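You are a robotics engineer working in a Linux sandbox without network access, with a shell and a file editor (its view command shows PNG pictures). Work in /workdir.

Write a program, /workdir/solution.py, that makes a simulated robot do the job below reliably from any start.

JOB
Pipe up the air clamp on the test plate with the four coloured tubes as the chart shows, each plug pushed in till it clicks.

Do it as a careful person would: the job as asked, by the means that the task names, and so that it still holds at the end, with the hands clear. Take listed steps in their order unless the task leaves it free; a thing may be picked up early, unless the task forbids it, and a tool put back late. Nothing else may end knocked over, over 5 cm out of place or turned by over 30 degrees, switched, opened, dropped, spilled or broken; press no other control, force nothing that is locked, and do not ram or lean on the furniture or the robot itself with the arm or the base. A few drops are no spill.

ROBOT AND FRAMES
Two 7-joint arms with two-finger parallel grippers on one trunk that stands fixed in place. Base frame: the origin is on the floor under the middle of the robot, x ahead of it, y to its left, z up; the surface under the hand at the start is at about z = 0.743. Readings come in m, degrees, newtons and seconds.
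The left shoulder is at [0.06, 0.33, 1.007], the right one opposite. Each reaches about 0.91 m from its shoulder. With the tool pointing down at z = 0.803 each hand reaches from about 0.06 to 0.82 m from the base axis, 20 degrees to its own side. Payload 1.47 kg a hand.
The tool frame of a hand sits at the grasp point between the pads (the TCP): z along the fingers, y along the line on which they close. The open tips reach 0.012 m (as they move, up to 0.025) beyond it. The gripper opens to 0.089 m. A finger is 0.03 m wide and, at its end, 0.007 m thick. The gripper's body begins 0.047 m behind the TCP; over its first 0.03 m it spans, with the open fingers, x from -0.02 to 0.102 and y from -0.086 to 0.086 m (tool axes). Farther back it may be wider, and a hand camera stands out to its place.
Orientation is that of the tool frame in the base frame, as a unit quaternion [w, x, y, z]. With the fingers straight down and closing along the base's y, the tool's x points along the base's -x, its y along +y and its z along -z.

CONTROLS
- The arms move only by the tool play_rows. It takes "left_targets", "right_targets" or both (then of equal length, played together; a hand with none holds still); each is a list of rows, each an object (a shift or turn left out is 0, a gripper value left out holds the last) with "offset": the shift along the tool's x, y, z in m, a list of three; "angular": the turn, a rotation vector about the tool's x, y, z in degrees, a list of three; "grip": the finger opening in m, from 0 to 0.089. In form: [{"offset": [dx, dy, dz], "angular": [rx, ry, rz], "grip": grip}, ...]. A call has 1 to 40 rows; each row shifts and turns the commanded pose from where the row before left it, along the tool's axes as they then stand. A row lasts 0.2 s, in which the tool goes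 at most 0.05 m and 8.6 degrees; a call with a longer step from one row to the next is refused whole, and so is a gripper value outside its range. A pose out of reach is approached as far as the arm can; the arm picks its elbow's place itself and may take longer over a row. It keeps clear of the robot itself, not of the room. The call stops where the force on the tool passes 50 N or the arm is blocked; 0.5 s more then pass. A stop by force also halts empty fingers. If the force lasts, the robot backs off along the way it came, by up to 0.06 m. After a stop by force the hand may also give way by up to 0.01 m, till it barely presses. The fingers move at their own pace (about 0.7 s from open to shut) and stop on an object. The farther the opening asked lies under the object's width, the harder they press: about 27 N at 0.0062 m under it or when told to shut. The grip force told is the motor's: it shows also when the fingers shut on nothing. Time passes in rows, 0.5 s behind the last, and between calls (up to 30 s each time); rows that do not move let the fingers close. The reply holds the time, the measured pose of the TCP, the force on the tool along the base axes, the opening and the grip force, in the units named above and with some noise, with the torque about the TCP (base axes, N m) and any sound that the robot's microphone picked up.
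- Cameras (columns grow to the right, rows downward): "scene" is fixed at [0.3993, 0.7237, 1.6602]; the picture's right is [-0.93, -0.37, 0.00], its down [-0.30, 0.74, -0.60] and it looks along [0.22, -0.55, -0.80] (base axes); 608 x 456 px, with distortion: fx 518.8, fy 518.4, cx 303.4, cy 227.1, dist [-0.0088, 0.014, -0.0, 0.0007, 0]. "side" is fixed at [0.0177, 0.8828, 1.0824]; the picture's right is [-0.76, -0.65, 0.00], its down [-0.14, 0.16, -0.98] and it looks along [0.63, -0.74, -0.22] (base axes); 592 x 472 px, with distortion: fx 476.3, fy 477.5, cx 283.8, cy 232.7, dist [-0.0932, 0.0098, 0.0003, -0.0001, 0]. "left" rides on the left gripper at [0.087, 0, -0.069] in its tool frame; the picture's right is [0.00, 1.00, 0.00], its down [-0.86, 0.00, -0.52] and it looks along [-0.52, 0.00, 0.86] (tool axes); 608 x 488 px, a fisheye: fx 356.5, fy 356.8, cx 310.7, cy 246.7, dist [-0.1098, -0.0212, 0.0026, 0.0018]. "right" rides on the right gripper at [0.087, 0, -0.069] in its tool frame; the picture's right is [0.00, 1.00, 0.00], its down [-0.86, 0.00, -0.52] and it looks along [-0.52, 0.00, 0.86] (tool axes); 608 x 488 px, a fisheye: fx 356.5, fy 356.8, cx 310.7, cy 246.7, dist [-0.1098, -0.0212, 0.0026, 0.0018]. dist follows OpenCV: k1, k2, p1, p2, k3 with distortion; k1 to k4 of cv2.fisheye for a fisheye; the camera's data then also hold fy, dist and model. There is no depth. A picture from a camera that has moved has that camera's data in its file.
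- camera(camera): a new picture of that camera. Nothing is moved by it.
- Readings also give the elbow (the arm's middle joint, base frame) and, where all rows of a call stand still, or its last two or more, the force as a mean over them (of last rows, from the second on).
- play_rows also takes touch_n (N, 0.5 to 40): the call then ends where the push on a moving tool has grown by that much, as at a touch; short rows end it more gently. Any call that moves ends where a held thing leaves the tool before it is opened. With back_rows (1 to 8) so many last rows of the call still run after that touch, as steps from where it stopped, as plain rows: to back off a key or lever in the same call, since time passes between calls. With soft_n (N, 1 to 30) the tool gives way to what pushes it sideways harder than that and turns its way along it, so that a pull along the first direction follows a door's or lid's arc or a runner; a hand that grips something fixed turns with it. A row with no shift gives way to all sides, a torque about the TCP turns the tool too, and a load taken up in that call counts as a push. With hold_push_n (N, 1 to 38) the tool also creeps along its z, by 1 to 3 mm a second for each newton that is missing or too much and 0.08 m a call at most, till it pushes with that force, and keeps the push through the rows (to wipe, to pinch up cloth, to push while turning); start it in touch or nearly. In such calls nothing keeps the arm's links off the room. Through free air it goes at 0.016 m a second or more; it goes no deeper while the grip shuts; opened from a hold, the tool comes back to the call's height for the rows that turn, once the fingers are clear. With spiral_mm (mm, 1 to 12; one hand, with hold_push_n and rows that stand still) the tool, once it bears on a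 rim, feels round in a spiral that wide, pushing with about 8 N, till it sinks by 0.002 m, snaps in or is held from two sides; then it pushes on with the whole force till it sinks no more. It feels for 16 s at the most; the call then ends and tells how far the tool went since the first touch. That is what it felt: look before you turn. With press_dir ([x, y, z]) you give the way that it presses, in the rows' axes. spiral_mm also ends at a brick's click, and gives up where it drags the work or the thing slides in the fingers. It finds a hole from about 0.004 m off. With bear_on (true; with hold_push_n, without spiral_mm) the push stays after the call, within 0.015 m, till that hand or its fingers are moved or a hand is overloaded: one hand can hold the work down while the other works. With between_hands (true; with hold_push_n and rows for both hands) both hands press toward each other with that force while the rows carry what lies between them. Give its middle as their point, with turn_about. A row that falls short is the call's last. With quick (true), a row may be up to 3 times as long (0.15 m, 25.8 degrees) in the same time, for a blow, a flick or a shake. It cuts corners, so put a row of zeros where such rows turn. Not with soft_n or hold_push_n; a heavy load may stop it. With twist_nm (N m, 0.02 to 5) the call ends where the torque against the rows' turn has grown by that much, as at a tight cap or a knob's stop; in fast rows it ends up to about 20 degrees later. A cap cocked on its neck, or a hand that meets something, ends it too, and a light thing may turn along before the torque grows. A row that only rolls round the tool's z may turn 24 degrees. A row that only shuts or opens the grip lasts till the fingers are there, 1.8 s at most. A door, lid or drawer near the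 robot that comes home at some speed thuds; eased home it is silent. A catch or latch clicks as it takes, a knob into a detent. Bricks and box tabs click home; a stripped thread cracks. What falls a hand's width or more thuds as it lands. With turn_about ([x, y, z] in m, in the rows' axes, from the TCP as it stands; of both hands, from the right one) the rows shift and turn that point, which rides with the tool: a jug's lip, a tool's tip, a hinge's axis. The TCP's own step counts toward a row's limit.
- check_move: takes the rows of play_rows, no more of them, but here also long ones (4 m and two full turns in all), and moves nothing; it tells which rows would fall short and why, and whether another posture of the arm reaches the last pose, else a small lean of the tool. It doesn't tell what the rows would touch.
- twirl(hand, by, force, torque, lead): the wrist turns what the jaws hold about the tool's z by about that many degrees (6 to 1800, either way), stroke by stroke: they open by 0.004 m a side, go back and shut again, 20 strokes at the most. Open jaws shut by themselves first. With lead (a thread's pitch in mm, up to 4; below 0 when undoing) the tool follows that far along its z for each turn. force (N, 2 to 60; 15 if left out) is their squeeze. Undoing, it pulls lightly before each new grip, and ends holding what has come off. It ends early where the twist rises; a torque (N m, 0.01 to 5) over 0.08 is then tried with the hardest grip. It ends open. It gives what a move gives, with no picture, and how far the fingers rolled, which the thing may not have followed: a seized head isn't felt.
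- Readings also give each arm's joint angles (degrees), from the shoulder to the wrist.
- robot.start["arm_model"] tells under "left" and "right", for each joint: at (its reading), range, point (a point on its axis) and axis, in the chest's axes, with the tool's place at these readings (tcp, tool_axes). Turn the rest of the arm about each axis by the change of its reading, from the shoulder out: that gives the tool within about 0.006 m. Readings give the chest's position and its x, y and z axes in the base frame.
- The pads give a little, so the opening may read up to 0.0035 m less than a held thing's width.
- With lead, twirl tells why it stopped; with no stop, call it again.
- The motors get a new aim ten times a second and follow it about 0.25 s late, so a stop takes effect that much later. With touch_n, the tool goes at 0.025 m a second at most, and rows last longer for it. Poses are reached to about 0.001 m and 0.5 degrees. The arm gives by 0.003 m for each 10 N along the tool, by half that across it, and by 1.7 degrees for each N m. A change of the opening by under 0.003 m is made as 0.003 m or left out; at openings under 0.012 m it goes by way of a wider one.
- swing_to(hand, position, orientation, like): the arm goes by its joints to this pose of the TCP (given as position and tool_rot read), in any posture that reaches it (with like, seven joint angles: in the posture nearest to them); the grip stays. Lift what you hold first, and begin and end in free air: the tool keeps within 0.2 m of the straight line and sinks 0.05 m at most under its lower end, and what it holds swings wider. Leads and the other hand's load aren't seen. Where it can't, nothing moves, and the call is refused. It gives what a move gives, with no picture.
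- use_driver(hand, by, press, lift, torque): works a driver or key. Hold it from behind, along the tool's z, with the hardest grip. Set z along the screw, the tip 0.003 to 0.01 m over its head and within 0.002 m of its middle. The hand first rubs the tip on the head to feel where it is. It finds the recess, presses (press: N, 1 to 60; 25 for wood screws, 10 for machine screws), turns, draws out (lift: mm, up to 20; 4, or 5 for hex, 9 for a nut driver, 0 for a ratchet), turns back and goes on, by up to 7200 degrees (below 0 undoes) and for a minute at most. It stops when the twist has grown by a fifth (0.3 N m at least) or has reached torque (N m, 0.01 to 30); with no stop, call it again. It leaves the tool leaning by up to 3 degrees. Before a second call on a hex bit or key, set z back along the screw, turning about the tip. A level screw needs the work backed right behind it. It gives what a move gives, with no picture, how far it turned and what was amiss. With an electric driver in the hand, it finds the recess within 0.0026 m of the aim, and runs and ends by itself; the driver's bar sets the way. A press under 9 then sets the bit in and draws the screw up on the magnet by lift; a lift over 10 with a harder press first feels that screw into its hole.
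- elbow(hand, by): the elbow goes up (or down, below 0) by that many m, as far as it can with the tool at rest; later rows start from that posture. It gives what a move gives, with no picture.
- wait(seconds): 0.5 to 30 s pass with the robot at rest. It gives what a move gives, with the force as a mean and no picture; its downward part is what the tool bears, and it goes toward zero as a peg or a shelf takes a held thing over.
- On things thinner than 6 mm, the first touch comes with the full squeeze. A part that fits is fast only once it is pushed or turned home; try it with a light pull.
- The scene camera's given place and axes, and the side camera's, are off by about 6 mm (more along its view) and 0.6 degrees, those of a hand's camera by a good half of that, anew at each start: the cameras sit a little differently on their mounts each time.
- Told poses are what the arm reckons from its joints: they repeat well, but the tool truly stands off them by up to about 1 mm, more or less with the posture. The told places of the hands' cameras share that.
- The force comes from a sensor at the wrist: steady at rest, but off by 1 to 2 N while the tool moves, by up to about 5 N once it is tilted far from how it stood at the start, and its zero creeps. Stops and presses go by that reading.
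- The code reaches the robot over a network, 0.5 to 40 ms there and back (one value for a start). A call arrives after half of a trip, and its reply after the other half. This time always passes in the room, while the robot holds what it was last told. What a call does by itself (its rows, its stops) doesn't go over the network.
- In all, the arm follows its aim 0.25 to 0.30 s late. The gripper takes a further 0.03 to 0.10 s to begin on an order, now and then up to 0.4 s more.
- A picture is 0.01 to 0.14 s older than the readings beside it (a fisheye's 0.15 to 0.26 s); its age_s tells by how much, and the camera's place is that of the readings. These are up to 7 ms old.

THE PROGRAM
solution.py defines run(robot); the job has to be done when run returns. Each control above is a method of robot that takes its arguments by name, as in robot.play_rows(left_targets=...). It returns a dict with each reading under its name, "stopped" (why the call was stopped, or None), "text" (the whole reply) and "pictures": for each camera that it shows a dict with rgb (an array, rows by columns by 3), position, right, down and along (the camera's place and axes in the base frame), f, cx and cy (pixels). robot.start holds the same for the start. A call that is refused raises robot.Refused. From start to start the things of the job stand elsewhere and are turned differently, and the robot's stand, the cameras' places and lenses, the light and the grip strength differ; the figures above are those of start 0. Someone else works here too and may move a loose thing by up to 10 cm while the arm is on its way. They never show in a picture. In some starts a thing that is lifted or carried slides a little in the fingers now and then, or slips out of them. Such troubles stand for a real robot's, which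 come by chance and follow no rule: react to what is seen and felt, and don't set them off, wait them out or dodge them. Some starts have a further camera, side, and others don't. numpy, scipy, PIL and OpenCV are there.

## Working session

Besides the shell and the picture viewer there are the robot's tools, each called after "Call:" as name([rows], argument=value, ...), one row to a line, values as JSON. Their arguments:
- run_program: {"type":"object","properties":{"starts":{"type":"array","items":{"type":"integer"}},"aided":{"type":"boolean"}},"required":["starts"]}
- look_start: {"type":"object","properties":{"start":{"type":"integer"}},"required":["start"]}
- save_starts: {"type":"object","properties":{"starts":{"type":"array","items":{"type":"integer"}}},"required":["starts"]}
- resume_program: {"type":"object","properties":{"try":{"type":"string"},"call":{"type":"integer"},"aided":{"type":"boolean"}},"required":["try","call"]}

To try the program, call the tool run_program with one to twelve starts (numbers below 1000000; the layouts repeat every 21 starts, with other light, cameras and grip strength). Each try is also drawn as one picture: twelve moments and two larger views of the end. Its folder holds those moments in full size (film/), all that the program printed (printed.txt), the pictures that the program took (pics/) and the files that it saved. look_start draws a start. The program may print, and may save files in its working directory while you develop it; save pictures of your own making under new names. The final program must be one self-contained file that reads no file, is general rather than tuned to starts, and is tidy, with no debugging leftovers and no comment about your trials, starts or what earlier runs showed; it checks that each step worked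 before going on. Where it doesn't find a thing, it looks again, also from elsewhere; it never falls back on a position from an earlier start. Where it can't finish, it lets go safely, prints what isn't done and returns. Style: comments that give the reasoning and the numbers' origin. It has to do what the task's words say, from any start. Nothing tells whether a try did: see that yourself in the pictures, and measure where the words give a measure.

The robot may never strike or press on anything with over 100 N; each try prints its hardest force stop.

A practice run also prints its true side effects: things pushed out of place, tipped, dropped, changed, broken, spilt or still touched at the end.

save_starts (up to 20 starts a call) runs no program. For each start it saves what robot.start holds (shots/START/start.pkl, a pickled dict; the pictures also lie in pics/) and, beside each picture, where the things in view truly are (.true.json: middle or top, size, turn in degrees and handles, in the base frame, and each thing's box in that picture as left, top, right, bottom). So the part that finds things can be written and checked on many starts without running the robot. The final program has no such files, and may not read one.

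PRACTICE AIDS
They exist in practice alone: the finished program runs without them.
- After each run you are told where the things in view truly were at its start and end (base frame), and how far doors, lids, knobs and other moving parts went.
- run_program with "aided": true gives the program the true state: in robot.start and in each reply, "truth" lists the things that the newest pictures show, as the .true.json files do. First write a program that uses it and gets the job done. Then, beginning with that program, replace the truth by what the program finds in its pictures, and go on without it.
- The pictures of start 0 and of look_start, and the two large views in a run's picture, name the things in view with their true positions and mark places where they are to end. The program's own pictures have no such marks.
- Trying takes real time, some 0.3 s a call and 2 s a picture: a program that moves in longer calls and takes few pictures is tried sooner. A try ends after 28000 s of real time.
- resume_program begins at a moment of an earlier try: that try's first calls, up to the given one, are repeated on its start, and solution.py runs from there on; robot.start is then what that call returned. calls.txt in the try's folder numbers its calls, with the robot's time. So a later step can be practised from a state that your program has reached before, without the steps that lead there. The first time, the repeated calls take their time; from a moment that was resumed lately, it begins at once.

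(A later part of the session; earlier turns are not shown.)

Call:
run_program(starts=[110,114,120,125,115,105,109,121,122,106,113,117], aided=true)

```text
start 110: the program ran to its end; ended at 769 s after 460 calls; force stops 0; side effects: none; picture: runs/022_start110/film.png
truly, at the start (base frame, m): yellow air tube middle [0.59, -0.149, 0.75]; yellow plug middle [0.592, 0.008, 0.752], turned -4.0 degrees; yellow plug middle [0.565, -0.304, 0.752], turned 174.0 degrees; blue air tube middle [0.738, 0.321, 0.75]; blue plug middle [0.855, 0.434, 0.747], turned 134.0 degrees; blue plug middle [0.637, 0.194, 0.753], turned -50.0 degrees; red air tube middle [0.616, -0.123, 0.75]; red plug middle [0.611, 0.109, 0.752], turned 0.0 degrees; red plug middle [0.597, -0.354, 0.752], turned 173.0 degrees; green air tube middle [0.653, 0.373, 0.751]; green plug middle [0.7, 0.522, 0.753], turned 166.0 degrees; green plug middle [0.633, 0.217, 0.752], turned -11.0 degrees
truly, at the end (base frame, m): yellow air tube middle [0.619, 0.334, 0.783]; yellow plug middle [0.702, 0.275, 0.79], turned 88.0 degrees; yellow plug middle [0.702, 0.39, 0.79], turned 88.0 degrees; blue air tube middle [0.619, 0.165, 0.78]; blue plug middle [0.702, 0.1, 0.79], turned 92.0 degrees; blue plug middle [0.702, 0.225, 0.79], turned -84.0 degrees; red air tube middle [0.611, -0.11, 0.778]; red plug middle [0.702, 0.05, 0.79], turned -89.0 degrees; red plug middle [0.702, -0.269, 0.79], turned -92.0 degrees; green air tube middle [0.619, -0.055, 0.784]; green plug middle [0.702, 0.0, 0.79], turned 92.0 degrees; green plug middle [0.702, -0.111, 0.79], turned 87.0 degrees; piping chart middle [0.953, 0.129, 0.873], turned -90.0 degrees
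done: all eight plugs clicked in

start 114: the program ran to its end; ended at 871 s after 453 calls; force stops 0; side effects: cp red tube a on the floor; picture: runs/022_start114/film.png
truly, at the start (base frame, m): yellow air tube middle [0.67, -0.353, 0.75]; yellow plug middle [0.661, -0.196, 0.752], turned 0.0 degrees; yellow plug middle [0.655, -0.51, 0.752], turned 178.0 degrees; blue air tube middle [0.599, -0.044, 0.75]; blue plug middle [0.595, 0.118, 0.752], turned -2.0 degrees; blue plug middle [0.579, -0.205, 0.752], turned 176.0 degrees; red air tube middle [0.651, -0.349, 0.75]; red plug middle [0.639, -0.117, 0.752], turned 2.0 degrees; red plug middle [0.64, -0.581, 0.752], turned 176.0 degrees; green air tube middle [0.611, 0.154, 0.75]; green plug middle [0.574, 0.307, 0.752], turned 10.0 degrees; green plug middle [0.625, -0.003, 0.752], turned -172.0 degrees
truly, at the end (base frame, m): yellow air tube middle [0.62, 0.133, 0.782]; yellow plug middle [0.702, 0.19, 0.79], turned 89.0 degrees; yellow plug middle [0.702, 0.075, 0.79], turned 89.0 degrees; blue air tube middle [0.617, -0.038, 0.79]; blue plug middle [0.702, 0.025, 0.79], turned -89.0 degrees; blue plug middle [0.702, -0.1, 0.79], turned -90.0 degrees; red air tube middle [0.361, -0.22, 0.015]; red plug middle [0.571, -0.3, 0.007], turned 74.0 degrees; red plug middle [0.193, -0.077, 0.056], turned -92.0 degrees; green air tube middle [0.619, -0.253, 0.79]; green plug middle [0.702, -0.2, 0.79], turned -116.0 degrees; green plug middle [0.701, -0.311, 0.79], turned -93.0 degrees
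stopped: no tube that is left can be seen and reached
not done: no plug is known to be home in A, NOSE

start 120: the program ran to its end; ended at 772 s after 398 calls; force stops 0; side effects: none; picture: runs/022_start120/film.png
truly, at the start (base frame, m): yellow air tube middle [0.519, -0.38, 0.75]; yellow plug middle [0.488, -0.226, 0.752], turned 8.0 degrees; yellow plug middle [0.527, -0.537, 0.752], turned -174.0 degrees; blue air tube middle [0.544, -0.009, 0.75]; blue plug middle [0.525, 0.152, 0.752], turned 3.0 degrees; blue plug middle [0.539, -0.171, 0.752], turned -179.0 degrees; red air tube middle [0.642, -0.389, 0.75]; red plug middle [0.634, -0.156, 0.752], turned -3.0 degrees; red plug middle [0.649, -0.622, 0.752], turned -178.0 degrees; green air tube middle [0.593, 0.128, 0.75]; green plug middle [0.594, 0.285, 0.752], turned -4.0 degrees; green plug middle [0.57, -0.027, 0.752], turned 175.0 degrees
truly, at the end (base frame, m): yellow air tube middle [0.57, 0.13, 0.784]; yellow plug middle [0.652, 0.19, 0.79], turned -97.0 degrees; yellow plug middle [0.651, 0.074, 0.79], turned -87.0 degrees; blue air tube middle [0.567, -0.038, 0.789]; blue plug middle [0.652, -0.1, 0.79], turned -90.0 degrees; blue plug middle [0.652, 0.025, 0.79], turned -91.0 degrees; red air tube middle [0.559, -0.309, 0.777]; red plug middle [0.652, -0.15, 0.79], turned 133.0 degrees; red plug middle [0.652, -0.469, 0.79], turned 84.0 degrees; green air tube middle [0.431, -0.186, 0.744]; green plug middle [0.419, -0.029, 0.747], turned 3.0 degrees; green plug middle [0.425, -0.343, 0.747], turned 180.0 degrees; piping chart middle [0.916, -0.069, 0.873], turned -92.0 degrees
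stopped: no tube that is left can be seen and reached
not done: no plug is known to be home in B, REAR

start 125: the program ran to its end; ended at 820 s after 475 calls; force stops 0; side effects: cp red tube a on the floor; cp red tube b on the floor; picture: runs/022_start125/film.png
truly, at the start (base frame, m): yellow air tube middle [0.639, -0.332, 0.752]; yellow plug middle [0.569, -0.193, 0.753], turned -117.0 degrees; yellow plug middle [0.672, -0.485, 0.752], turned 13.0 degrees; blue air tube middle [0.636, 0.019, 0.753]; blue plug middle [0.554, 0.157, 0.752], turned 29.0 degrees; blue plug middle [0.687, -0.135, 0.752], turned -159.0 degrees; red air tube middle [0.607, -0.313, 0.75]; red plug middle [0.571, -0.083, 0.752], turned 9.0 degrees; red plug middle [0.619, -0.545, 0.752], turned 176.0 degrees; green air tube middle [0.629, 0.116, 0.75]; green plug middle [0.605, 0.269, 0.752], turned 11.0 degrees; green plug middle [0.605, -0.036, 0.752], turned 167.0 degrees
truly, at the end (base frame, m): yellow air tube middle [0.62, 0.135, 0.783]; yellow plug middle [0.702, 0.075, 0.79], turned 95.0 degrees; yellow plug middle [0.702, 0.19, 0.79], turned 94.0 degrees; blue air tube middle [0.62, -0.038, 0.772]; blue plug middle [0.702, 0.025, 0.79], turned 90.0 degrees; blue plug middle [0.702, -0.1, 0.79], turned 91.0 degrees; red air tube middle [0.29, -0.37, 0.005]; red plug middle [0.061, -0.349, 0.007], turned -96.0 degrees; red plug middle [0.518, -0.34, 0.007], turned 98.0 degrees; green air tube middle [0.62, -0.257, 0.781]; green plug middle [0.702, -0.2, 0.79], turned -89.0 degrees; green plug middle [0.702, -0.311, 0.79], turned -90.0 degrees
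stopped: no tube that is left can be seen and reached
not done: no plug is known to be home in A, NOSE

start 115: the program ran to its end; ended at 929 s after 521 calls; force stops 0; side effects: none; picture: runs/022_start115/film.png
truly, at the start (base frame, m): yellow air tube middle [0.466, -0.292, 0.75]; yellow plug middle [0.477, -0.136, 0.752], turned -7.0 degrees; yellow plug middle [0.433, -0.446, 0.752], turned 171.0 degrees; blue air tube middle [0.429, 0.226, 0.752]; blue plug middle [0.272, 0.191, 0.734], turned -91.0 degrees; blue plug middle [0.584, 0.277, 0.753], turned 111.0 degrees; red air tube middle [0.511, -0.092, 0.75]; red plug middle [0.492, 0.14, 0.752], turned 3.0 degrees; red plug middle [0.515, -0.324, 0.752], turned -178.0 degrees; green air tube middle [0.587, 0.104, 0.75]; green plug middle [0.546, 0.255, 0.752], turned 13.0 degrees; green plug middle [0.599, -0.052, 0.752], turned -174.0 degrees; piping chart middle [0.846, -0.097, 0.873], turned -91.0 degrees
truly, at the end (base frame, m): yellow air tube middle [0.524, 0.237, 0.774]; yellow plug middle [0.602, 0.29, 0.79], turned 92.0 degrees; yellow plug middle [0.602, 0.175, 0.79], turned -115.0 degrees; blue air tube middle [0.518, 0.07, 0.781]; blue plug middle [0.601, 0.0, 0.79], turned 91.0 degrees; blue plug middle [0.601, 0.126, 0.79], turned 88.0 degrees; red air tube middle [0.51, -0.21, 0.774]; red plug middle [0.602, -0.369, 0.79], turned -89.0 degrees; red plug middle [0.602, -0.05, 0.79], turned 126.0 degrees; green air tube middle [0.518, -0.156, 0.788]; green plug middle [0.602, -0.1, 0.79], turned -90.0 degrees; green plug middle [0.602, -0.211, 0.79], turned -100.0 degrees; piping chart middle [0.846, -0.097, 0.873], turned -91.0 degrees
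done: all eight plugs clicked in

start 105: the program ran to its end; ended at 854 s after 500 calls; force stops 0; side effects: cp red tube a on the floor; cp red tube b on the floor; picture: runs/022_start105/film.png
truly, at the start (base frame, m): yellow air tube middle [0.646, -0.219, 0.753]; yellow plug middle [0.553, -0.091, 0.752], turned 27.0 degrees; yellow plug middle [0.736, -0.349, 0.752], turned -138.0 degrees; blue air tube middle [0.692, 0.156, 0.75]; blue plug middle [0.685, 0.318, 0.752], turned -1.0 degrees; blue plug middle [0.677, -0.005, 0.752], turned 178.0 degrees; red air tube middle [0.621, -0.145, 0.75]; red plug middle [0.62, 0.087, 0.752], turned 0.0 degrees; red plug middle [0.597, -0.376, 0.752], turned 5.0 degrees; green air tube middle [0.654, 0.336, 0.75]; green plug middle [0.639, 0.493, 0.752], turned 2.0 degrees; green plug middle [0.645, 0.179, 0.752], turned -180.0 degrees
truly, at the end (base frame, m): yellow air tube middle [0.619, 0.334, 0.785]; yellow plug middle [0.702, 0.275, 0.79], turned 89.0 degrees; yellow plug middle [0.702, 0.39, 0.79], turned 89.0 degrees; blue air tube middle [0.618, 0.165, 0.784]; blue plug middle [0.702, 0.1, 0.79], turned -114.0 degrees; blue plug middle [0.702, 0.225, 0.79], turned -94.0 degrees; red air tube middle [0.318, -0.409, 0.004]; red plug middle [0.447, -0.6, 0.007], turned 82.0 degrees; red plug middle [0.157, -0.244, 0.008], turned 147.0 degrees; green air tube middle [0.622, -0.052, 0.776]; green plug middle [0.702, 0.0, 0.79], turned -88.0 degrees; green plug middle [0.702, -0.111, 0.79], turned -92.0 degrees; piping chart middle [0.949, -0.025, 0.873], turned -92.0 degrees
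stopped: no tube that is left can be seen and reached
not done: no plug is known to be home in A, NOSE

start 109: the program ran to its end; ended at 838 s after 504 calls; force stops 0; side effects: none; picture: runs/022_start109/film.png
truly, at the start (base frame, m): yellow air tube middle [0.65, -0.177, 0.75]; yellow plug middle [0.638, -0.02, 0.752], turned 1.0 degrees; yellow plug middle [0.638, -0.334, 0.752], turned 179.0 degrees; blue air tube middle [0.639, 0.119, 0.755]; blue plug middle [0.802, 0.123, 0.753], turned -95.0 degrees; blue plug middle [0.476, 0.123, 0.747], turned 104.0 degrees; red air tube middle [0.58, -0.197, 0.75]; red plug middle [0.599, 0.035, 0.752], turned -6.0 degrees; red plug middle [0.538, -0.425, 0.752], turned 168.0 degrees; green air tube middle [0.566, 0.282, 0.75]; green plug middle [0.519, 0.432, 0.752], turned 12.0 degrees; green plug middle [0.598, 0.127, 0.752], turned -163.0 degrees
truly, at the end (base frame, m): yellow air tube middle [0.62, 0.279, 0.796]; yellow plug middle [0.702, 0.34, 0.79], turned -90.0 degrees; yellow plug middle [0.701, 0.225, 0.79], turned -89.0 degrees; blue air tube middle [0.618, 0.111, 0.782]; blue plug middle [0.702, 0.05, 0.79], turned 79.0 degrees; blue plug middle [0.702, 0.175, 0.79], turned 89.0 degrees; red air tube middle [0.61, -0.16, 0.774]; red plug middle [0.702, -0.319, 0.79], turned -87.0 degrees; red plug middle [0.702, 0.0, 0.79], turned 98.0 degrees; green air tube middle [0.619, -0.106, 0.781]; green plug middle [0.702, -0.161, 0.79], turned 89.0 degrees; green plug middle [0.702, -0.05, 0.79], turned 89.0 degrees; piping chart middle [0.932, 0.036, 0.873], turned -93.0 degrees
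done: all eight plugs clicked in

start 121: the program ran to its end; ended at 1320 s after 760 calls; force stops 0; side effects: none; picture: runs/022_start121/film.png
truly, at the start (base frame, m): yellow air tube middle [0.517, -0.146, 0.75]; yellow plug middle [0.43, -0.015, 0.746], turned 28.0 degrees; yellow plug middle [0.587, -0.287, 0.753], turned -113.0 degrees; blue air tube middle [0.601, 0.123, 0.75]; blue plug middle [0.537, 0.272, 0.752], turned 20.0 degrees; blue plug middle [0.643, -0.034, 0.752], turned -161.0 degrees; red air tube middle [0.55, -0.201, 0.75]; red plug middle [0.515, 0.027, 0.752], turned 17.0 degrees; red plug middle [0.54, -0.432, 0.752], turned 21.0 degrees; green air tube middle [0.693, 0.212, 0.75]; green plug middle [0.66, 0.365, 0.752], turned 10.0 degrees; green plug middle [0.7, 0.055, 0.752], turned -175.0 degrees
truly, at the end (base frame, m): yellow air tube middle [0.619, 0.283, 0.784]; yellow plug middle [0.702, 0.34, 0.79], turned 96.0 degrees; yellow plug middle [0.702, 0.225, 0.79], turned 85.0 degrees; blue air tube middle [0.617, 0.111, 0.792]; blue plug middle [0.702, 0.175, 0.789], turned -89.0 degrees; blue plug middle [0.702, 0.05, 0.79], turned -89.0 degrees; red air tube middle [0.609, -0.163, 0.776]; red plug middle [0.702, -0.319, 0.79], turned 89.0 degrees; red plug middle [0.701, -0.001, 0.79], turned 96.0 degrees; green air tube middle [0.622, -0.104, 0.772]; green plug middle [0.701, -0.05, 0.789], turned 90.0 degrees; green plug middle [0.702, -0.161, 0.79], turned 91.0 degrees; piping chart middle [0.962, 0.05, 0.873], turned -92.0 degrees
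pressing A again
pressing A again
pressing B again
pressing NOSE again
pressing OUT again
pressing P again
done: all eight plugs clicked in

start 122: the program ran to its end; ended at 916 s after 527 calls; force stops 0; side effects: none; picture: runs/022_start122/film.png
truly, at the start (base frame, m): yellow air tube middle [0.628, -0.204, 0.752]; yellow plug middle [0.653, -0.049, 0.759], turned -165.0 degrees; yellow plug middle [0.626, -0.361, 0.752], turned -6.0 degrees; blue air tube middle [0.618, 0.148, 0.75]; blue plug middle [0.645, 0.308, 0.752], turned -13.0 degrees; blue plug middle [0.575, -0.009, 0.752], turned 168.0 degrees; red air tube middle [0.683, -0.202, 0.75]; red plug middle [0.639, 0.025, 0.753], turned 21.0 degrees; red plug middle [0.698, -0.434, 0.752], turned -175.0 degrees; green air tube middle [0.657, 0.288, 0.756]; green plug middle [0.539, 0.391, 0.752], turned 51.0 degrees; green plug middle [0.792, 0.207, 0.752], turned -123.0 degrees
truly, at the end (base frame, m): yellow air tube middle [0.623, 0.237, 0.778]; yellow plug middle [0.702, 0.175, 0.79], turned 98.0 degrees; yellow plug middle [0.702, 0.29, 0.79], turned -92.0 degrees; blue air tube middle [0.617, 0.061, 0.785]; blue plug middle [0.702, 0.125, 0.79], turned -88.0 degrees; blue plug middle [0.702, 0.0, 0.79], turned -88.0 degrees; red air tube middle [0.613, -0.21, 0.772]; red plug middle [0.702, -0.05, 0.79], turned -82.0 degrees; red plug middle [0.702, -0.369, 0.79], turned -92.0 degrees; green air tube middle [0.62, -0.155, 0.778]; green plug middle [0.702, -0.211, 0.79], turned 88.0 degrees; green plug middle [0.702, -0.1, 0.79], turned 92.0 degrees; piping chart middle [0.93, 0.043, 0.873], turned -93.0 degrees
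done: all eight plugs clicked in

start 106: the program ran to its end; ended at 613 s after 385 calls; force stops 0; side effects: cp red tube b on the floor; picture: runs/022_start106/film.png
truly, at the start (base frame, m): yellow air tube middle [0.504, -0.222, 0.75]; yellow plug middle [0.499, -0.065, 0.752], turned -1.0 degrees; yellow plug middle [0.487, -0.379, 0.752], turned 177.0 degrees; blue air tube middle [0.582, 0.233, 0.753]; blue plug middle [0.51, 0.378, 0.752], turned 24.0 degrees; blue plug middle [0.626, 0.078, 0.752], turned -161.0 degrees; red air tube middle [0.615, -0.213, 0.75]; red plug middle [0.564, 0.014, 0.752], turned 12.0 degrees; red plug middle [0.643, -0.443, 0.752], turned -175.0 degrees; green air tube middle [0.568, 0.234, 0.75]; green plug middle [0.619, 0.384, 0.752], turned -27.0 degrees; green plug middle [0.521, 0.083, 0.752], turned 171.0 degrees
truly, at the end (base frame, m): yellow air tube middle [0.574, 0.287, 0.772]; yellow plug middle [0.652, 0.34, 0.79], turned 82.0 degrees; yellow plug middle [0.651, 0.225, 0.789], turned -125.0 degrees; blue air tube middle [0.567, 0.114, 0.782]; blue plug middle [0.652, 0.05, 0.79], turned 94.0 degrees; blue plug middle [0.652, 0.175, 0.79], turned 81.0 degrees; red air tube middle [0.302, 0.07, 0.03]; red plug middle [0.121, 0.183, 0.052], turned -136.0 degrees; red plug middle [0.519, 0.072, 0.007], turned 101.0 degrees; green air tube middle [0.569, -0.106, 0.783]; green plug middle [0.652, -0.161, 0.79], turned -74.0 degrees; green plug middle [0.652, -0.05, 0.79], turned 72.0 degrees; piping chart middle [0.926, 0.09, 0.873], turned -92.0 degrees
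stopped: no tube that is left can be seen and reached
not done: no plug is known to be home in A, NOSE

start 113: the program ran to its end; ended at 792 s after 471 calls; force stops 0; side effects: cp red tube a on the floor; picture: runs/022_start113/film.png
truly, at the start (base frame, m): yellow air tube middle [0.557, -0.188, 0.753]; yellow plug middle [0.49, -0.044, 0.752], turned 18.0 degrees; yellow plug middle [0.616, -0.334, 0.752], turned -150.0 degrees; blue air tube middle [0.536, 0.297, 0.75]; blue plug middle [0.515, 0.458, 0.752], turned 4.0 degrees; blue plug middle [0.534, 0.135, 0.752], turned -178.0 degrees; red air tube middle [0.556, -0.159, 0.75]; red plug middle [0.577, 0.072, 0.752], turned -2.0 degrees; red plug middle [0.511, -0.386, 0.752], turned 172.0 degrees; green air tube middle [0.629, 0.288, 0.75]; green plug middle [0.624, 0.445, 0.752], turned -2.0 degrees; green plug middle [0.612, 0.132, 0.752], turned 177.0 degrees
truly, at the end (base frame, m): yellow air tube middle [0.569, 0.332, 0.781]; yellow plug middle [0.65, 0.275, 0.79], turned -74.0 degrees; yellow plug middle [0.652, 0.39, 0.79], turned 98.0 degrees; blue air tube middle [0.568, 0.163, 0.783]; blue plug middle [0.652, 0.225, 0.789], turned 96.0 degrees; blue plug middle [0.652, 0.1, 0.79], turned 88.0 degrees; red air tube middle [0.311, 0.177, 0.02]; red plug middle [0.517, 0.129, 0.007], turned 68.0 degrees; red plug middle [0.148, 0.074, 0.053], turned -31.0 degrees; green air tube middle [0.57, -0.056, 0.779]; green plug middle [0.652, -0.111, 0.79], turned 93.0 degrees; green plug middle [0.652, 0.0, 0.79], turned 90.0 degrees; piping chart middle [0.92, -0.04, 0.873], turned -87.0 degrees
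stopped: no tube that is left can be seen and reached
not done: no plug is known to be home in A, NOSE

start 117: the program ran to its end; ended at 758 s after 458 calls; force stops 0; side effects: cp yellow tube b on the floor; picture: runs/022_start117/film.png
truly, at the start (base frame, m): yellow air tube middle [0.534, -0.298, 0.75]; yellow plug middle [0.523, -0.142, 0.752], turned 1.0 degrees; yellow plug middle [0.522, -0.455, 0.752], turned 179.0 degrees; blue air tube middle [0.623, 0.06, 0.75]; blue plug middle [0.627, 0.222, 0.752], turned -5.0 degrees; blue plug middle [0.596, -0.1, 0.752], turned 173.0 degrees; red air tube middle [0.578, -0.154, 0.75]; red plug middle [0.587, 0.079, 0.752], turned -7.0 degrees; red plug middle [0.581, -0.386, 0.752], turned -171.0 degrees; green air tube middle [0.543, 0.102, 0.75]; green plug middle [0.572, 0.257, 0.752], turned -14.0 degrees; green plug middle [0.493, -0.047, 0.752], turned 165.0 degrees
truly, at the end (base frame, m): yellow air tube middle [0.259, -0.15, 0.018]; yellow plug middle [0.113, -0.191, 0.055], turned -97.0 degrees; yellow plug middle [0.394, -0.075, 0.007], turned 135.0 degrees; blue air tube middle [0.568, 0.062, 0.781]; blue plug middle [0.652, 0.0, 0.79], turned -70.0 degrees; blue plug middle [0.652, 0.125, 0.79], turned 99.0 degrees; red air tube middle [0.561, -0.21, 0.773]; red plug middle [0.652, -0.369, 0.79], turned 88.0 degrees; red plug middle [0.652, -0.05, 0.79], turned 92.0 degrees; green air tube middle [0.569, -0.155, 0.796]; green plug middle [0.652, -0.1, 0.79], turned -91.0 degrees; green plug middle [0.652, -0.211, 0.79], turned -90.0 degrees; piping chart middle [0.9, -0.042, 0.873], turned -89.0 degrees
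stopped: no tube that is left can be seen and reached
not done: no plug is known to be home in G, M
```

```bash
cd /workdir/dev; cat drops.py; python3 drops.py 022 2>&1 | head -150
```

```text
from lib import *
import re
for r in sorted(glob.glob(f'/workdir/runs/{sys.argv[1]}_start*')):
    n=os.path.basename(r); pl,_=platef(n); p=0; out=[]
    for l in open(r+'/dbg.txt'):
        m=re.search(r'\[pic (\d+)',l)
        if m: p=int(m[1])
        if l.startswith('DROP'):
            _,c,kind,f=l.split()[:4]; at=np.array([float(x) for x in re.search(r'\[(.*)\]',l)[1].split()])
            T=[t for k in (1,2) for t in view(n,p+k).truth if t['name']==c+' plug']
            P=sorted({tuple(pl.to_plate(t['centre']).round(2)[[0,2]]) for t in T})
            if kind!='second' or len(sys.argv)>2: print(n[9:],p,c,kind,f,'hand u,w',pl.to_plate(at[:3]).round(2)[[0,2]],'yaw',round(at[3]),'->',[tuple(map(float,x)) for x in P])
105 19 yellow first 0.97 hand u,w [-0.07  0.04] yaw 6 -> [(-0.34, -0.05), (-0.05, -0.04)]
105 23 yellow shift 0.33 hand u,w [-0.15  0.17] yaw 34 -> [(-0.32, -0.04), (-0.02, -0.04)]
105 51 blue shift 0.93 hand u,w [-0.25  0.03] yaw 79 -> [(-0.28, -0.04), (-0.2, -0.04)]
105 55 blue first 0.26 hand u,w [-0.13  0.28] yaw 83 -> [(-0.24, -0.04), (-0.08, -0.04)]
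105 73 green first 0.65 hand u,w [-0.14  0.27] yaw 29 -> [(-0.26, -0.04), (-0.02, -0.04)]
105 87 red first 1.0 hand u,w [-0.06  0.02] yaw 360 -> [(-0.33, -0.06), (-0.05, -0.04)]
105 99 red first 0.74 hand u,w [-0.12  0.27] yaw 316 -> [(-0.55, -0.78), (-0.26, -0.78)]
106 13 red first 1.0 hand u,w [-0.06  0.02] yaw 360 -> [(-0.31, -0.04), (-0.05, -0.04)]
106 17 green first 0.67 hand u,w [-0.11  0.22] yaw 334 -> [(-0.27, -0.04), (0.01, -0.04)]
106 21 red first 0.55 hand u,w [-0.16  0.42] yaw 309 -> [(-0.54, -0.74), (-0.14, -0.78)]
106 25 blue first 1.0 hand u,w [-0.07  0.05] yaw 6 -> [(-0.29, -0.04), (-0.05, -0.04)]
106 56 yellow first 0.5 hand u,w [-0.1   0.27] yaw 48 -> [(-0.21, -0.04), (-0.05, 0.0)]
106 63 yellow shift 0.57 hand u,w [-0.15  0.18] yaw 86 -> [(-0.18, -0.04), (-0.15, -0.04)]
109 13 yellow first 0.71 hand u,w [-0.12  0.24] yaw 27 -> [(-0.25, -0.04), (-0.04, -0.04)]
109 27 blue shift 0.28 hand u,w [-0.12  0.18] yaw 138 -> [(-0.36, -0.06), (-0.04, -0.04)]
109 31 blue first 0.8 hand u,w [-0.08  0.17] yaw -13 -> [(-0.35, -0.06), (-0.03, -0.04)]
109 49 red first 1.0 hand u,w [-0.06  0.02] yaw 360 -> [(-0.32, -0.05), (-0.05, -0.04)]
109 53 red first 0.9 hand u,w [-0.07  0.12] yaw 334 -> [(-0.29, -0.04), (-0.04, -0.04)]
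109 83 green shift 0.93 hand u,w [-0.24  0.03] yaw 91 -> [(-0.24, -0.04), (-0.19, -0.04)]
109 87 green first 0.57 hand u,w [-0.08  0.27] yaw 345 -> [(-0.22, -0.04), (0.1, -0.04)]
110 13 green first 0.34 hand u,w [-0.11  0.27] yaw 65 -> [(-0.21, -0.04), (-0.05, -0.04)]
110 17 blue shift 0.43 hand u,w [-0.11  0.18] yaw 68 -> [(-0.15, -0.04), (-0.06, -0.04)]
110 35 blue first 0.83 hand u,w [-0.09  0.19] yaw -13 -> [(-0.34, -0.06), (-0.03, -0.04)]
110 53 red first 1.0 hand u,w [-0.06  0.02] yaw 360 -> [(-0.29, -0.04), (-0.07, -0.04)]
110 57 red first 0.21 hand u,w [-0.11  0.28] yaw 311 -> [(-0.27, -0.04), (-0.1, -0.04)]
110 79 yellow first 0.22 hand u,w [-0.13  0.19] yaw 69 -> [(-0.26, -0.04), (-0.11, -0.04)]
113 13 blue first 0.88 hand u,w [-0.08  0.15] yaw -11 -> [(-0.35, -0.06), (-0.03, -0.04)]
113 33 yellow shift 0.78 hand u,w [-0.15  0.18] yaw 103 -> [(-0.21, -0.04), (-0.11, -0.04)]
113 37 red first 1.0 hand u,w [-0.06  0.02] yaw 360 -> [(-0.26, -0.04), (-0.04, -0.04)]
113 45 red first 0.62 hand u,w [-0.19  0.42] yaw 281 -> [(-0.39, -0.36), (-0.39, -0.35), (-0.18, -0.03)]
113 52 green first 0.97 hand u,w [-0.07  0.05] yaw 5 -> [(-0.36, -0.07), (-0.05, -0.04)]
113 70 yellow first 0.21 hand u,w [-0.16  0.21] yaw 269 -> [(-0.22, -0.04), (-0.13, -0.04)]
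114 13 blue first 0.5 hand u,w [-0.13  0.28] yaw 53 -> [(-0.2, -0.04), (0.02, -0.04)]
114 31 green shift 0.57 hand u,w [-0.14  0.17] yaw 91 -> [(-0.16, -0.04), (-0.15, -0.04)]
114 35 green first 0.74 hand u,w [-0.11  0.22] yaw 333 -> [(-0.3, -0.04), (-0.02, -0.04)]
114 53 red first 1.0 hand u,w [-0.06  0.02] yaw 0 -> [(-0.26, -0.04), (-0.05, -0.04)]
114 57 red first 0.47 hand u,w [-0.13  0.37] yaw 310 -> [(-0.33, -0.28), (-0.32, -0.27), (-0.11, -0.03)]
114 69 yellow first 0.57 hand u,w [-0.08  0.27] yaw 9 -> [(-0.23, -0.04), (0.08, -0.04)]
115 19 red first 1.0 hand u,w [-0.06  0.02] yaw 360 -> [(-0.21, -0.04), (-0.08, -0.04)]
115 23 blue first 0.2 hand u,w [-0.08  0.19] yaw 18 -> [(-0.37, -0.07), (-0.05, -0.04)]
115 27 blue shift 0.68 hand u,w [-0.15  0.18] yaw 85 -> [(-0.21, -0.04), (-0.1, -0.04)]
115 41 red first 0.95 hand u,w [-0.07  0.08] yaw 344 -> [(-0.31, -0.04), (-0.04, -0.04)]
115 69 green first 0.8 hand u,w [-0.08  0.16] yaw 12 -> [(-0.34, -0.05), (-0.04, -0.04)]
115 92 yellow shift 0.58 hand u,w [-0.16  0.15] yaw 262 -> [(-0.19, -0.04), (-0.16, -0.04)]
115 96 yellow first 0.52 hand u,w [-0.18  0.27] yaw 131 -> [(-0.26, -0.04), (-0.12, -0.04)]
117 16 red first 1.0 hand u,w [-0.06  0.02] yaw 360 -> [(-0.17, -0.04), (-0.08, -0.04)]
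117 26 blue first 0.37 hand u,w [-0.2   0.28] yaw 180 -> [(-0.36, -0.06), (-0.05, -0.04)]
117 40 red first 0.65 hand u,w [-0.12  0.35] yaw 310 -> [(-0.34, -0.06), (-0.01, -0.04)]
117 72 green first 0.54 hand u,w [-0.09  0.27] yaw 359 -> [(-0.24, -0.04), (0.07, -0.04)]
120 13 blue first 0.71 hand u,w [-0.12  0.25] yaw 331 -> [(-0.26, -0.04), (-0.03, -0.04)]
120 29 red first 1.0 hand u,w [-0.06  0.02] yaw 360 -> [(-0.31, -0.04), (-0.07, -0.04)]
120 33 yellow first 0.47 hand u,w [-0.09  0.26] yaw 323 -> [(-0.25, -0.04), (-0.08, -0.04)]
120 37 red first 0.53 hand u,w [-0.13  0.42] yaw 63 -> [(-0.3, -0.04), (-0.19, -0.03)]
120 77 green shift 0.86 hand u,w [-0.24  0.05] yaw 100 -> [(-0.24, -0.04), (-0.22, -0.04)]
121 17 blue first 0.99 hand u,w [-0.07  0.05] yaw -3 -> [(-0.36, -0.07), (-0.05, -0.04)]
121 25 blue shift 0.41 hand u,w [-0.14  0.18] yaw 333 -> [(-0.31, -0.04), (-0.03, -0.04)]
121 47 red first 1.0 hand u,w [-0.06  0.02] yaw 360 -> [(-0.28, -0.04), (-0.06, -0.04)]
121 51 red first 0.83 hand u,w [-0.08  0.19] yaw 324 -> [(-0.26, -0.04), (-0.06, -0.04)]
121 81 green first 0.66 hand u,w [-0.1   0.27] yaw 364 -> [(-0.24, -0.04), (0.05, 0.04)]
121 93 yellow first 0.75 hand u,w [-0.11  0.22] yaw 26 -> [(-0.3, -0.04), (-0.02, -0.04)]
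122 13 yellow shift 0.34 hand u,w [-0.09  0.17] yaw 277 -> [(-0.14, -0.04), (-0.09, -0.04)]
122 17 yellow first 0.45 hand u,w [-0.13  0.27] yaw 62 -> [(-0.18, -0.04), (-0.03, -0.04)]
122 49 red first 1.0 hand u,w [-0.06  0.02] yaw 360 -> [(-0.28, -0.04), (-0.04, -0.04)]
122 53 blue first 0.33 hand u,w [-0.14  0.28] yaw 306 -> [(-0.18, -0.04), (-0.06, -0.04)]
122 71 red first 0.75 hand u,w [-0.09  0.31] yaw 381 -> [(-0.29, -0.04), (-0.01, -0.04)]
122 89 green shift 0.33 hand u,w [-0.15  0.17] yaw 75 -> [(-0.19, -0.04), (-0.12, -0.04)]
122 93 green first 0.45 hand u,w [-0.12  0.27] yaw 306 -> [(-0.23, -0.04), (-0.08, -0.04)]
125 13 blue first 0.34 hand u,w [-0.15  0.27] yaw 100 -> [(-0.35, -0.07), (-0.08, -0.04)]
125 29 yellow shift 0.42 hand u,w [-0.14  0.17] yaw 103 -> [(-0.19, -0.04), (-0.07, -0.04)]
125 33 yellow first 0.47 hand u,w [-0.11  0.27] yaw 50 -> [(-0.22, -0.04), (-0.02, -0.04)]
125 37 red first 1.0 hand u,w [-0.06  0.02] yaw 360 -> [(-0.23, -0.04), (-0.05, -0.04)]
125 49 green shift 0.16 hand u,w [-0.18  0.11] yaw 262 -> [(-0.22, -0.04)]
125 53 red first 0.8 hand u,w [-0.08  0.23] yaw 40 -> [(-0.65, -0.78), (-0.19, -0.78)]
125 78 green first 0.82 hand u,w [-0.09  0.19] yaw 335 -> [(-0.3, -0.04), (-0.03, -0.04)]
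```

```bash
cd /workdir; ls runs | cut -c1-3 | uniq -c | tr '\n' ' '; echo; for r in runs/01[2-9]_start*; do grep -H -E "not in the fingers|has slid|left the fingers|caught on|leaves|left the tool|no longer" $r/dbg.txt | cut -c1-220; done | sed 's/runs.//; s/.dbg.txt//' | head -60
```

```text
      1 003       1 004       1 005       1 006       2 007       1 008       1 009       2 010      12 011       3 012       1 013       6 014       1 015       2 016       2 017       6 018      11 019      12 020       6 021      12 022 
014_start46:   t335.3 play r [0.6922, -0.1631, 0.8224, 360.3, 8.5, 0.3] w0.0000 F[-2.0, -1.0, 1.0] J[-22, 53, 52, 86, -51, 57, -138] stopped in row 3 (right hand): the held thing left the tool; the commanded
014_start59:  that failed: the yellow plug is not in the fingers
014_start59:   t354.9 play l [0.6848, 0.3044, 0.82, 0.0, 9.6, 0.9] w0.0000 F[0.0, 0.6, -0.6] J[-18, 36, 24, 98, -24, 41, -162] stopped in row 3 (left hand): the held thing left the tool; the commanded pose i
016_start46:   t483.6 play l [0.6811, 0.1786, 0.8205, -0.1, 5.2, -0.1] w0.0000 F[-1.0, 0.2, 0.6] J[-12, 44, 35, 88, -31, 53, -148] stopped in row 11 (left hand): the held thing left the tool; the commanded p
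017_start44:   t609.7 play r [0.617, -0.2147, 0.8113, 360.2, 3.8, -0.2] w0.0000 F[0.6, -0.5, 0.1] J[-27, 36, 44, 106, -35, 48, -145] stopped in row 1 (right hand): the held thing left the tool; the commanded
017_start44:  that failed: a move was stopped: stopped in row 1 (right hand): the held thing left the tool; the commanded pose is now the measured one
018_start47:  that failed: the plug left the fingers or the hand was blocked during the push
018_start57:  that failed: the green tube caught on something or slipped
018_start58:  that failed: the green tube caught on something or slipped
018_start58:  that failed: the green tube caught on something or slipped
018_start59:  that failed: the red tube caught on something or slipped
019_start69:  the red plug has slid in the fingers
019_start69:  the red plug has slid in the fingers
019_start69:   t334.4 play l [0.5549, 0.0507, 0.8306, 23.1, 4.8, 0.2] w0.0000 F[-0.2, -0.1, 0.2] J[-101, -42, 123, 104, 38, 53, -151] stopped in row 17 (left hand): the held thing left the tool; the commande
019_start69:  that failed: a move was stopped: stopped in row 17 (left hand): the held thing left the tool; the commanded pose is now the measured one
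019_start69:   t504.4 play r [0.3697, -0.0521, 0.8448, 196.7, 5.0, -0.0] w0.0000 F[-0.1, 0.4, -0.8] J[12, 4, 30, 134, 0, 47, 24] stopped in row 6 (right hand): the held thing left the tool; the commanded pos
019_start69:  that failed: a move was stopped: stopped in row 6 (right hand): the held thing left the tool; the commanded pose is now the measured one
019_start78:   t198.3 play r [0.5311, -0.1586, 0.9334, 272.9, 5.1, 0.1] w0.0000 F[0.6, 0.3, -0.6] J[4, 9, 19, 111, -9, 62, -66] stopped in row 5 (right hand): the held thing left the tool; the commanded pose
019_start78:  that failed: a move was stopped: stopped in row 5 (right hand): the held thing left the tool; the commanded pose is now the measured one
019_start79:   t556.8 play r [0.5271, -0.1949, 0.8118, 274.1, 4.7, -0.0] w0.0000 F[-0.2, 0.0, 0.3] J[-5, 18, 23, 123, -17, 43, -64] stopped in row 3 (right hand): the held thing left the tool; the commanded 
019_start79:  that failed: a move was stopped: stopped in row 3 (right hand): the held thing left the tool; the commanded pose is now the measured one
019_start83:  that failed: the yellow tube is not in the fingers
```

```bash
cd /workdir; cat dev/steps.sh; cat dev/sh2.py; cat dev/w1.py; cat dev/lib.py; for s in 120 117 121; do echo == $s; grep -v -E "^   (t|\[)|^port|^hold" runs/022_start$s/dbg.txt | cut -c1-130; done
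```

```text
#!/bin/bash
# steps.sh RUN [maxlines]
awk '/\[pic /{p=$2} /heard: (pop|thud)|passed|blocked|left the|slip|out of reach/&&/^   t/{sub(/J\[[^]]*\]/,""); print "      !" substr($0,4,200)} !/^   /&&!/^port |^hold |^plate| True/{gsub(/ hand:| that failed:|the fingers |at |a better place/,""); gsub(/  +/," "); print p, substr($0,1,90)}' /workdir/runs/$1/dbg.txt | head -${2:-60}
from lib import *
# sh2.py cols scale run:idx run:idx ...
ims=[]
for a in sys.argv[3:]:
    r,i=a.split(':'); v=view(r,int(i)); ims.append(label(cv2.resize(v.rgb[::-1,::-1],None,fx=float(sys.argv[2]),fy=float(sys.argv[2]),interpolation=cv2.INTER_AREA),a[-6:],0.5))
mont(ims,int(sys.argv[1]))
from lib import *
class FakeRobot:
    def __init__(s): s.start={}
def mkjob(r,idx,plugged=()):
    pl,m=platef(r); job=S.Job(FakeRobot()); job.plate=pl; job.plugged=set(plugged); V=[view(r,i) for i in idx]
    job.casts=pickle.load(open(rundir(r)+'/casts.pkl','rb'))
    for v in V: S.read_colours(v,pl,job.casts[v.hand])
    job.rig.at=lambda h:[v for v in V if v.hand==h][-1].at.copy()
    return job,V
def draw(V,seen,sc=1.0):
    ims=[]
    for v in V:
        im=cv2.resize(v.rgb,None,fx=sc,fy=sc,interpolation=cv2.INTER_CUBIC)
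        for c in seen.plugs:
            for s in seen.spots[c]: cv2.circle(im,tuple((v.project(s.point)*sc).astype(int).tolist()),1,(255,255,255),-1)
            for p in seen.plugs[c]:
                a,b=(v.project(np.array([p.point,p.point+0.04*p.axis]))*sc).astype(int).tolist(); cv2.arrowedLine(im,a,b,(255,0,255),1)
        ims.append(im)
    return ims
if __name__=='__main__':
    r=sys.argv[1]; idx=eval(sys.argv[2]); plugged=sys.argv[3].split(',') if len(sys.argv)>3 else []
    job,V=mkjob(r,idx,plugged); seen=S.Overview(V,job.plate,job.plugged)
    for c in seen.plugs:
        print(c,len(seen.spots[c]),seen.covered[c])
        for p in seen.plugs[c]:
            print('  ',p,job.plate.to_plate(p.point),round(p.yaw),round(p.quality,2),'fits',S.fits(job.plate,S.grasp_pose(p)),'inway',S.in_the_way(seen.nearest(p.point),p,job.raised()),[(round(k,1),s.hand[0],s.port) for k,s in job.plug_steps(seen,p)])
        print('  tails',[(a,b,job.tails(c,a,b)) for a,b in (S.CHART[c],S.CHART[c][::-1])])
        print('  shift',sorted([(round(k,1),s.hand[0]) for k,s in job.shift_steps(seen,c)])[:3])
    mont(draw(V,seen),2)
import sys,glob,json,pickle,os,types,numpy as np,cv2
np.set_printoptions(suppress=True,precision=4,linewidth=170)
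def source(): return ''.join(open(f).read() for f in sorted(glob.glob('/workdir/src/p*.py')))
S=types.ModuleType('S'); open('/tmp/_sol.py','w').write(source()); exec(compile(source(),'/tmp/_sol.py','exec'),S.__dict__)
def load(s): return pickle.load(open(f'/workdir/shots/{s}/start.pkl','rb'))
def mont(ims,cols,name='/workdir/view/z.png'):
    h=max(i.shape[0] for i in ims); w=max(i.shape[1] for i in ims)
    rows=(len(ims)+cols-1)//cols
    M=np.zeros((h*rows,w*cols,3),np.uint8)
    for k,i in enumerate(ims):
        M[(k//cols)*h:(k//cols)*h+i.shape[0],(k%cols)*w:(k%cols)*w+i.shape[1]]=i
    cv2.imwrite(name,M[:,:,::-1])
def label(im,t,sc=0.7):
    im=np.ascontiguousarray(im).copy(); cv2.putText(im,str(t),(5,20),0,sc,(255,0,255),2 if sc>0.5 else 1); return im
def rundir(run):
    g=sorted(glob.glob(f'/workdir/runs/{run}')) or sorted(glob.glob(f'/workdir/runs/*_start{run}')); return g[-1]
def rec(run,i): return pickle.load(open(f'{rundir(run)}/v{i:03d}.pkl','rb'))
def nrec(run): return len(glob.glob(rundir(run)+'/v*.pkl'))
def platef(run):
    o,y,m=pickle.load(open(rundir(run)+'/plate.pkl','rb')); return S.Plate(o,y),m
import functools
@functools.lru_cache(None)
def seat(run,h):
    e=next(e for e in (rec(run,i) for i in range(nrec(run))) if e['hand']==h); return S.camera_seat(e['pic'],e['at'])
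def view(run,i):
    e=rec(run,i); v=S.View(e['hand'],e['pic'],e['at'],e['width'],seat(run,e['hand']),platef(run)[1][e['hand']]); T=e['truth']; v.truth=(T['things'] if isinstance(T,dict) else T) or []; v.tag=e['tag']; return v
def overlay(v,p,k=4,half=0.04):
    c=v.project(p.point); n=int(half*v.focal[0]/np.linalg.norm(p.point-v.place)); k=150/n
    M=np.array([[k,0,150-k*c[0]],[0,k,150-k*c[1]]]); im=cv2.warpAffine(v.rgb,M,(300,300),flags=cv2.INTER_CUBIC)
    px=(np.mgrid[0:300,0:300][::-1].reshape(2,-1).T-150)/k+c
    for part in (S.STUB,S.SLEEVE,S.COLLAR,S.STEM):
        d=S.outline_distance(v,px,p.point,p.axis,part).reshape(300,300); im[abs(d)*k<0.5]=(255,0,255)
    return im
== 120
plate [ 0.659  -0.1506  0.789 ] -0.09252281166938348
right hand: blue plug at [ 0.538 -0.17   0.751] to P
DROP blue first 0.71 [  0.54  -0.03   1.04 331.22  17.67  -0.34]
  that failed: dropped
left hand: green tube at [0.606 0.145 0.748] to a better place
right hand: blue plug at [0.395 0.116 0.745] to P
inserted P True
left hand: blue plug at [0.365 0.011 0.745] to OUT
inserted OUT True
right hand: red plug at [ 0.649 -0.621  0.751] to NOSE
DROP red first 1.0 [  0.6   -0.47   0.81 360.24   4.7   -0.24]
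  that failed: dropped
right hand: yellow plug at [ 0.525 -0.536  0.751] to G
DROP yellow first 0.47 [  0.57  -0.1    1.05 323.     5.22  -0.43]
  that failed: dropped
right hand: red plug at [ 0.361 -0.144  0.745] to A
DROP red first 0.53 [ 0.53 -0.34  1.21 63.01  8.76  0.02]
  that failed: dropped
left hand: yellow plug at [0.394 0.019 0.745] to M
inserted M True
right hand: yellow plug at [0.341 0.158 0.745] to G
DROP yellow second 0.71 [  0.54   0.07   0.84 308.88   4.77  -0.13]
  that failed: dropped
right hand: yellow plug at [0.421 0.005 0.745] to G
inserted G True
right hand: red plug at [ 0.469 -0.252  0.751] to A
inserted A True
right hand: red plug at [ 0.41  -0.475  0.745] to NOSE
DROP red second 0.49 [  0.5   -0.47   0.84 302.46   4.87  -0.07]
  that failed: dropped
right hand: red plug at [ 0.496 -0.487  0.751] to NOSE
inserted NOSE True
left hand: green tube at [0.562 0.136 0.748] to a better place
  that failed: the green tube at [0.562 0.136 0.748] is gone, or there is no room beside it
right hand: green tube at [0.558 0.057 0.748] to a better place
  that failed: the green tube at [0.558 0.057 0.748] is gone, or there is no room beside it
left hand: green tube at [0.54  0.215 0.748] to a better place
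DROP green shift 0.86 [ 0.42 -0.11  0.84 99.98  0.07 -0.09]
  that failed: dropped
right hand: green plug at [ 0.441 -0.344  0.745] to a better place
  that failed: a pose was out of reach
  that failed: a pose was out of reach
  that failed: a pose was out of reach
  that failed: a pose was out of reach
  that failed: a pose was out of reach
stopped: no tube that is left can be seen and reached
not done: no plug is known to be home in B, REAR
== 117
plate [ 0.6598 -0.051   0.7899] 0.054011861331532844
left hand: blue tube at [0.637 0.069 0.749] to a better place
  that failed: the blue tube at [0.637 0.069 0.749] is gone, or there is no room beside it
right hand: red plug at [ 0.581 -0.386  0.752] to NOSE
DROP red first 1.0 [  0.6   -0.37   0.81 360.24   5.27  -0.13]
  that failed: dropped
left hand: blue tube at [ 0.603 -0.045  0.749] to a better place
right hand: blue plug at [ 0.514 -0.085  0.752] to P
  that failed: the fingers came down on something beside the blue plug at [ 0.515 -0.086  0.752]
left hand: blue plug at [ 0.515 -0.084  0.752] to OUT
DROP blue first 0.37 [  0.46  -0.04   1.07 179.53   5.04   0.25]
  that failed: dropped
right hand: blue plug at [ 0.612 -0.018  0.752] to P
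inserted P True
left hand: blue plug at [0.343 0.072 0.746] to OUT
inserted OUT True
right hand: red plug at [ 0.573 -0.425  0.752] to NOSE
DROP red first 0.65 [  0.54  -0.22   1.14 310.34  16.09  -0.02]
  that failed: dropped
right hand: red plug at [0.324 0.002 0.746] to NOSE
inserted NOSE True
left hand: red plug at [ 0.407 -0.044  0.746] to A
DROP red second 0.58 [ 0.52 -0.05  0.84 46.35  5.24  0.  ]
  that failed: dropped
left hand: red tube at [ 0.495 -0.08   0.749] to a better place
left hand: red plug at [ 0.334 -0.088  0.746] to A
  that failed: the fingers came down on something beside the red plug at [ 0.331 -0.095  0.736]
right hand: red tube at [ 0.369 -0.163  0.743] to a better place
left hand: red plug at [ 0.448 -0.045  0.746] to a better place
left hand: red plug at [ 0.418 -0.047  0.746] to A
inserted A True
right hand: green plug at [ 0.488 -0.047  0.752] to B
DROP green first 0.54 [  0.57  -0.13   1.06 358.97   8.49  -0.04]
  that failed: dropped
right hand: green plug at [ 0.42  -0.11   0.746] to B
inserted B True
right hand: green plug at [ 0.342 -0.134  0.746] to REAR
inserted REAR True
right hand: yellow tube at [ 0.537 -0.358  0.749] to a better place
stopped: no tube that is left can be seen and reached
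not done: no plug is known to be home in G, M
== 121
plate [0.7101 0.0003 0.7907] 0.02176729492202398
left hand: green tube at [0.699 0.117 0.75 ] to a better place
left hand: green tube at [0.637 0.227 0.75 ] to a better place
left hand: blue plug at [0.534 0.282 0.753] to P
DROP blue first 0.99 [ 0.64  0.05  0.84 -3.1   6.08  0.05]
  that failed: dropped
left hand: blue plug at [0.666 0.042 0.753] to P
  that failed: the blue plug at [0.665 0.042 0.754] cannot be taken as it lies
right hand: blue tube at [0.535 0.053 0.75 ] to a better place
DROP blue shift 0.41 [  0.57   0.05   0.97 333.4   -0.05   0.22]
  that failed: dropped
left hand: blue plug at [0.398 0.106 0.747] to P
inserted P True
left hand: blue plug at [0.383 0.091 0.747] to OUT
inserted OUT True
right hand: green plug at [0.581 0.052 0.753] to B
  that failed: the green plug at [0.581 0.052 0.753] is gone, or there is no room beside it
right hand: green plug at [0.581 0.052 0.753] to B
  that failed: the green plug at [0.581 0.052 0.753] is gone, or there is no room beside it
right hand: red plug at [ 0.541 -0.43   0.753] to NOSE
DROP red first 1.0 [  0.65  -0.32   0.81 359.9    5.5   -0.22]
  that failed: dropped
right hand: red plug at [ 0.651 -0.362  0.753] to NOSE
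DROP red first 0.83 [  0.63  -0.29   0.98 324.31   9.95   0.19]
  that failed: dropped
right hand: red plug at [0.451 0.033 0.747] to NOSE
inserted NOSE True
left hand: red plug at [0.443 0.007 0.747] to A
DROP red second 0.17 [ 0.49 -0.01  0.85 94.29  5.2   0.29]
  that failed: dropped
right hand: red tube at [ 0.46  -0.041  0.744] to a better place
right hand: red tube at [ 0.456 -0.04   0.744] to a better place
left hand: red plug at [ 0.462 -0.03   0.747] to A
inserted A True
left hand: green tube at [0.596 0.198 0.75 ] to a better place
right hand: green plug at [ 0.547 -0.205  0.753] to B
DROP green first 0.66 [  0.61  -0.1    1.06 364.36  12.54   0.21]
  that failed: dropped
left hand: yellow plug at [ 0.437 -0.085  0.747] to G
  that failed: another tube is too near the yellow plug at [ 0.437 -0.085  0.747]
right hand: yellow tube at [ 0.512 -0.229  0.75 ] to a better place
left hand: yellow plug at [0.443 0.21  0.747] to G
DROP yellow first 0.75 [ 0.6   0.17  1.01 26.28 16.4  -0.05]
  that failed: dropped
right hand: green plug at [ 0.461 -0.122  0.747] to B
inserted B True
pressing A again
right hand: green plug at [ 0.607 -0.25   0.753] to REAR
  that failed: another tube is too near the green plug at [ 0.608 -0.25   0.753]
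right hand: green tube at [ 0.591 -0.223  0.75 ] to a better place
pressing A again
pressing B again
pressing NOSE again
pressing OUT again
pressing P again
right hand: green plug at [ 0.435 -0.173  0.747] to REAR
inserted REAR True
right hand: red tube at [ 0.4   -0.15   0.744] to a better place
right hand: red plug at [ 0.499 -0.324  0.747] to a better place
right hand: red plug at [ 0.473 -0.32   0.747] to NOSE
inserted NOSE True
left hand: yellow plug at [0.416 0.095 0.747] to G
inserted G True
left hand: yellow tube at [0.536 0.127 0.75 ] to a better place
  that failed: the fingers came down on something beside the yellow tube at [0.528 0.145 0.75 ]
left hand: yellow plug at [0.419 0.103 0.747] to M
  that failed: a move was stopped: stopped in row 6 (left hand): the held thing left the tool; the commanded pose is now the measu
left hand: yellow tube at [0.455 0.147 0.744] to a better place
left hand: yellow plug at [0.439 0.348 0.747] to M
inserted M True
done: all eight plugs clicked in
```

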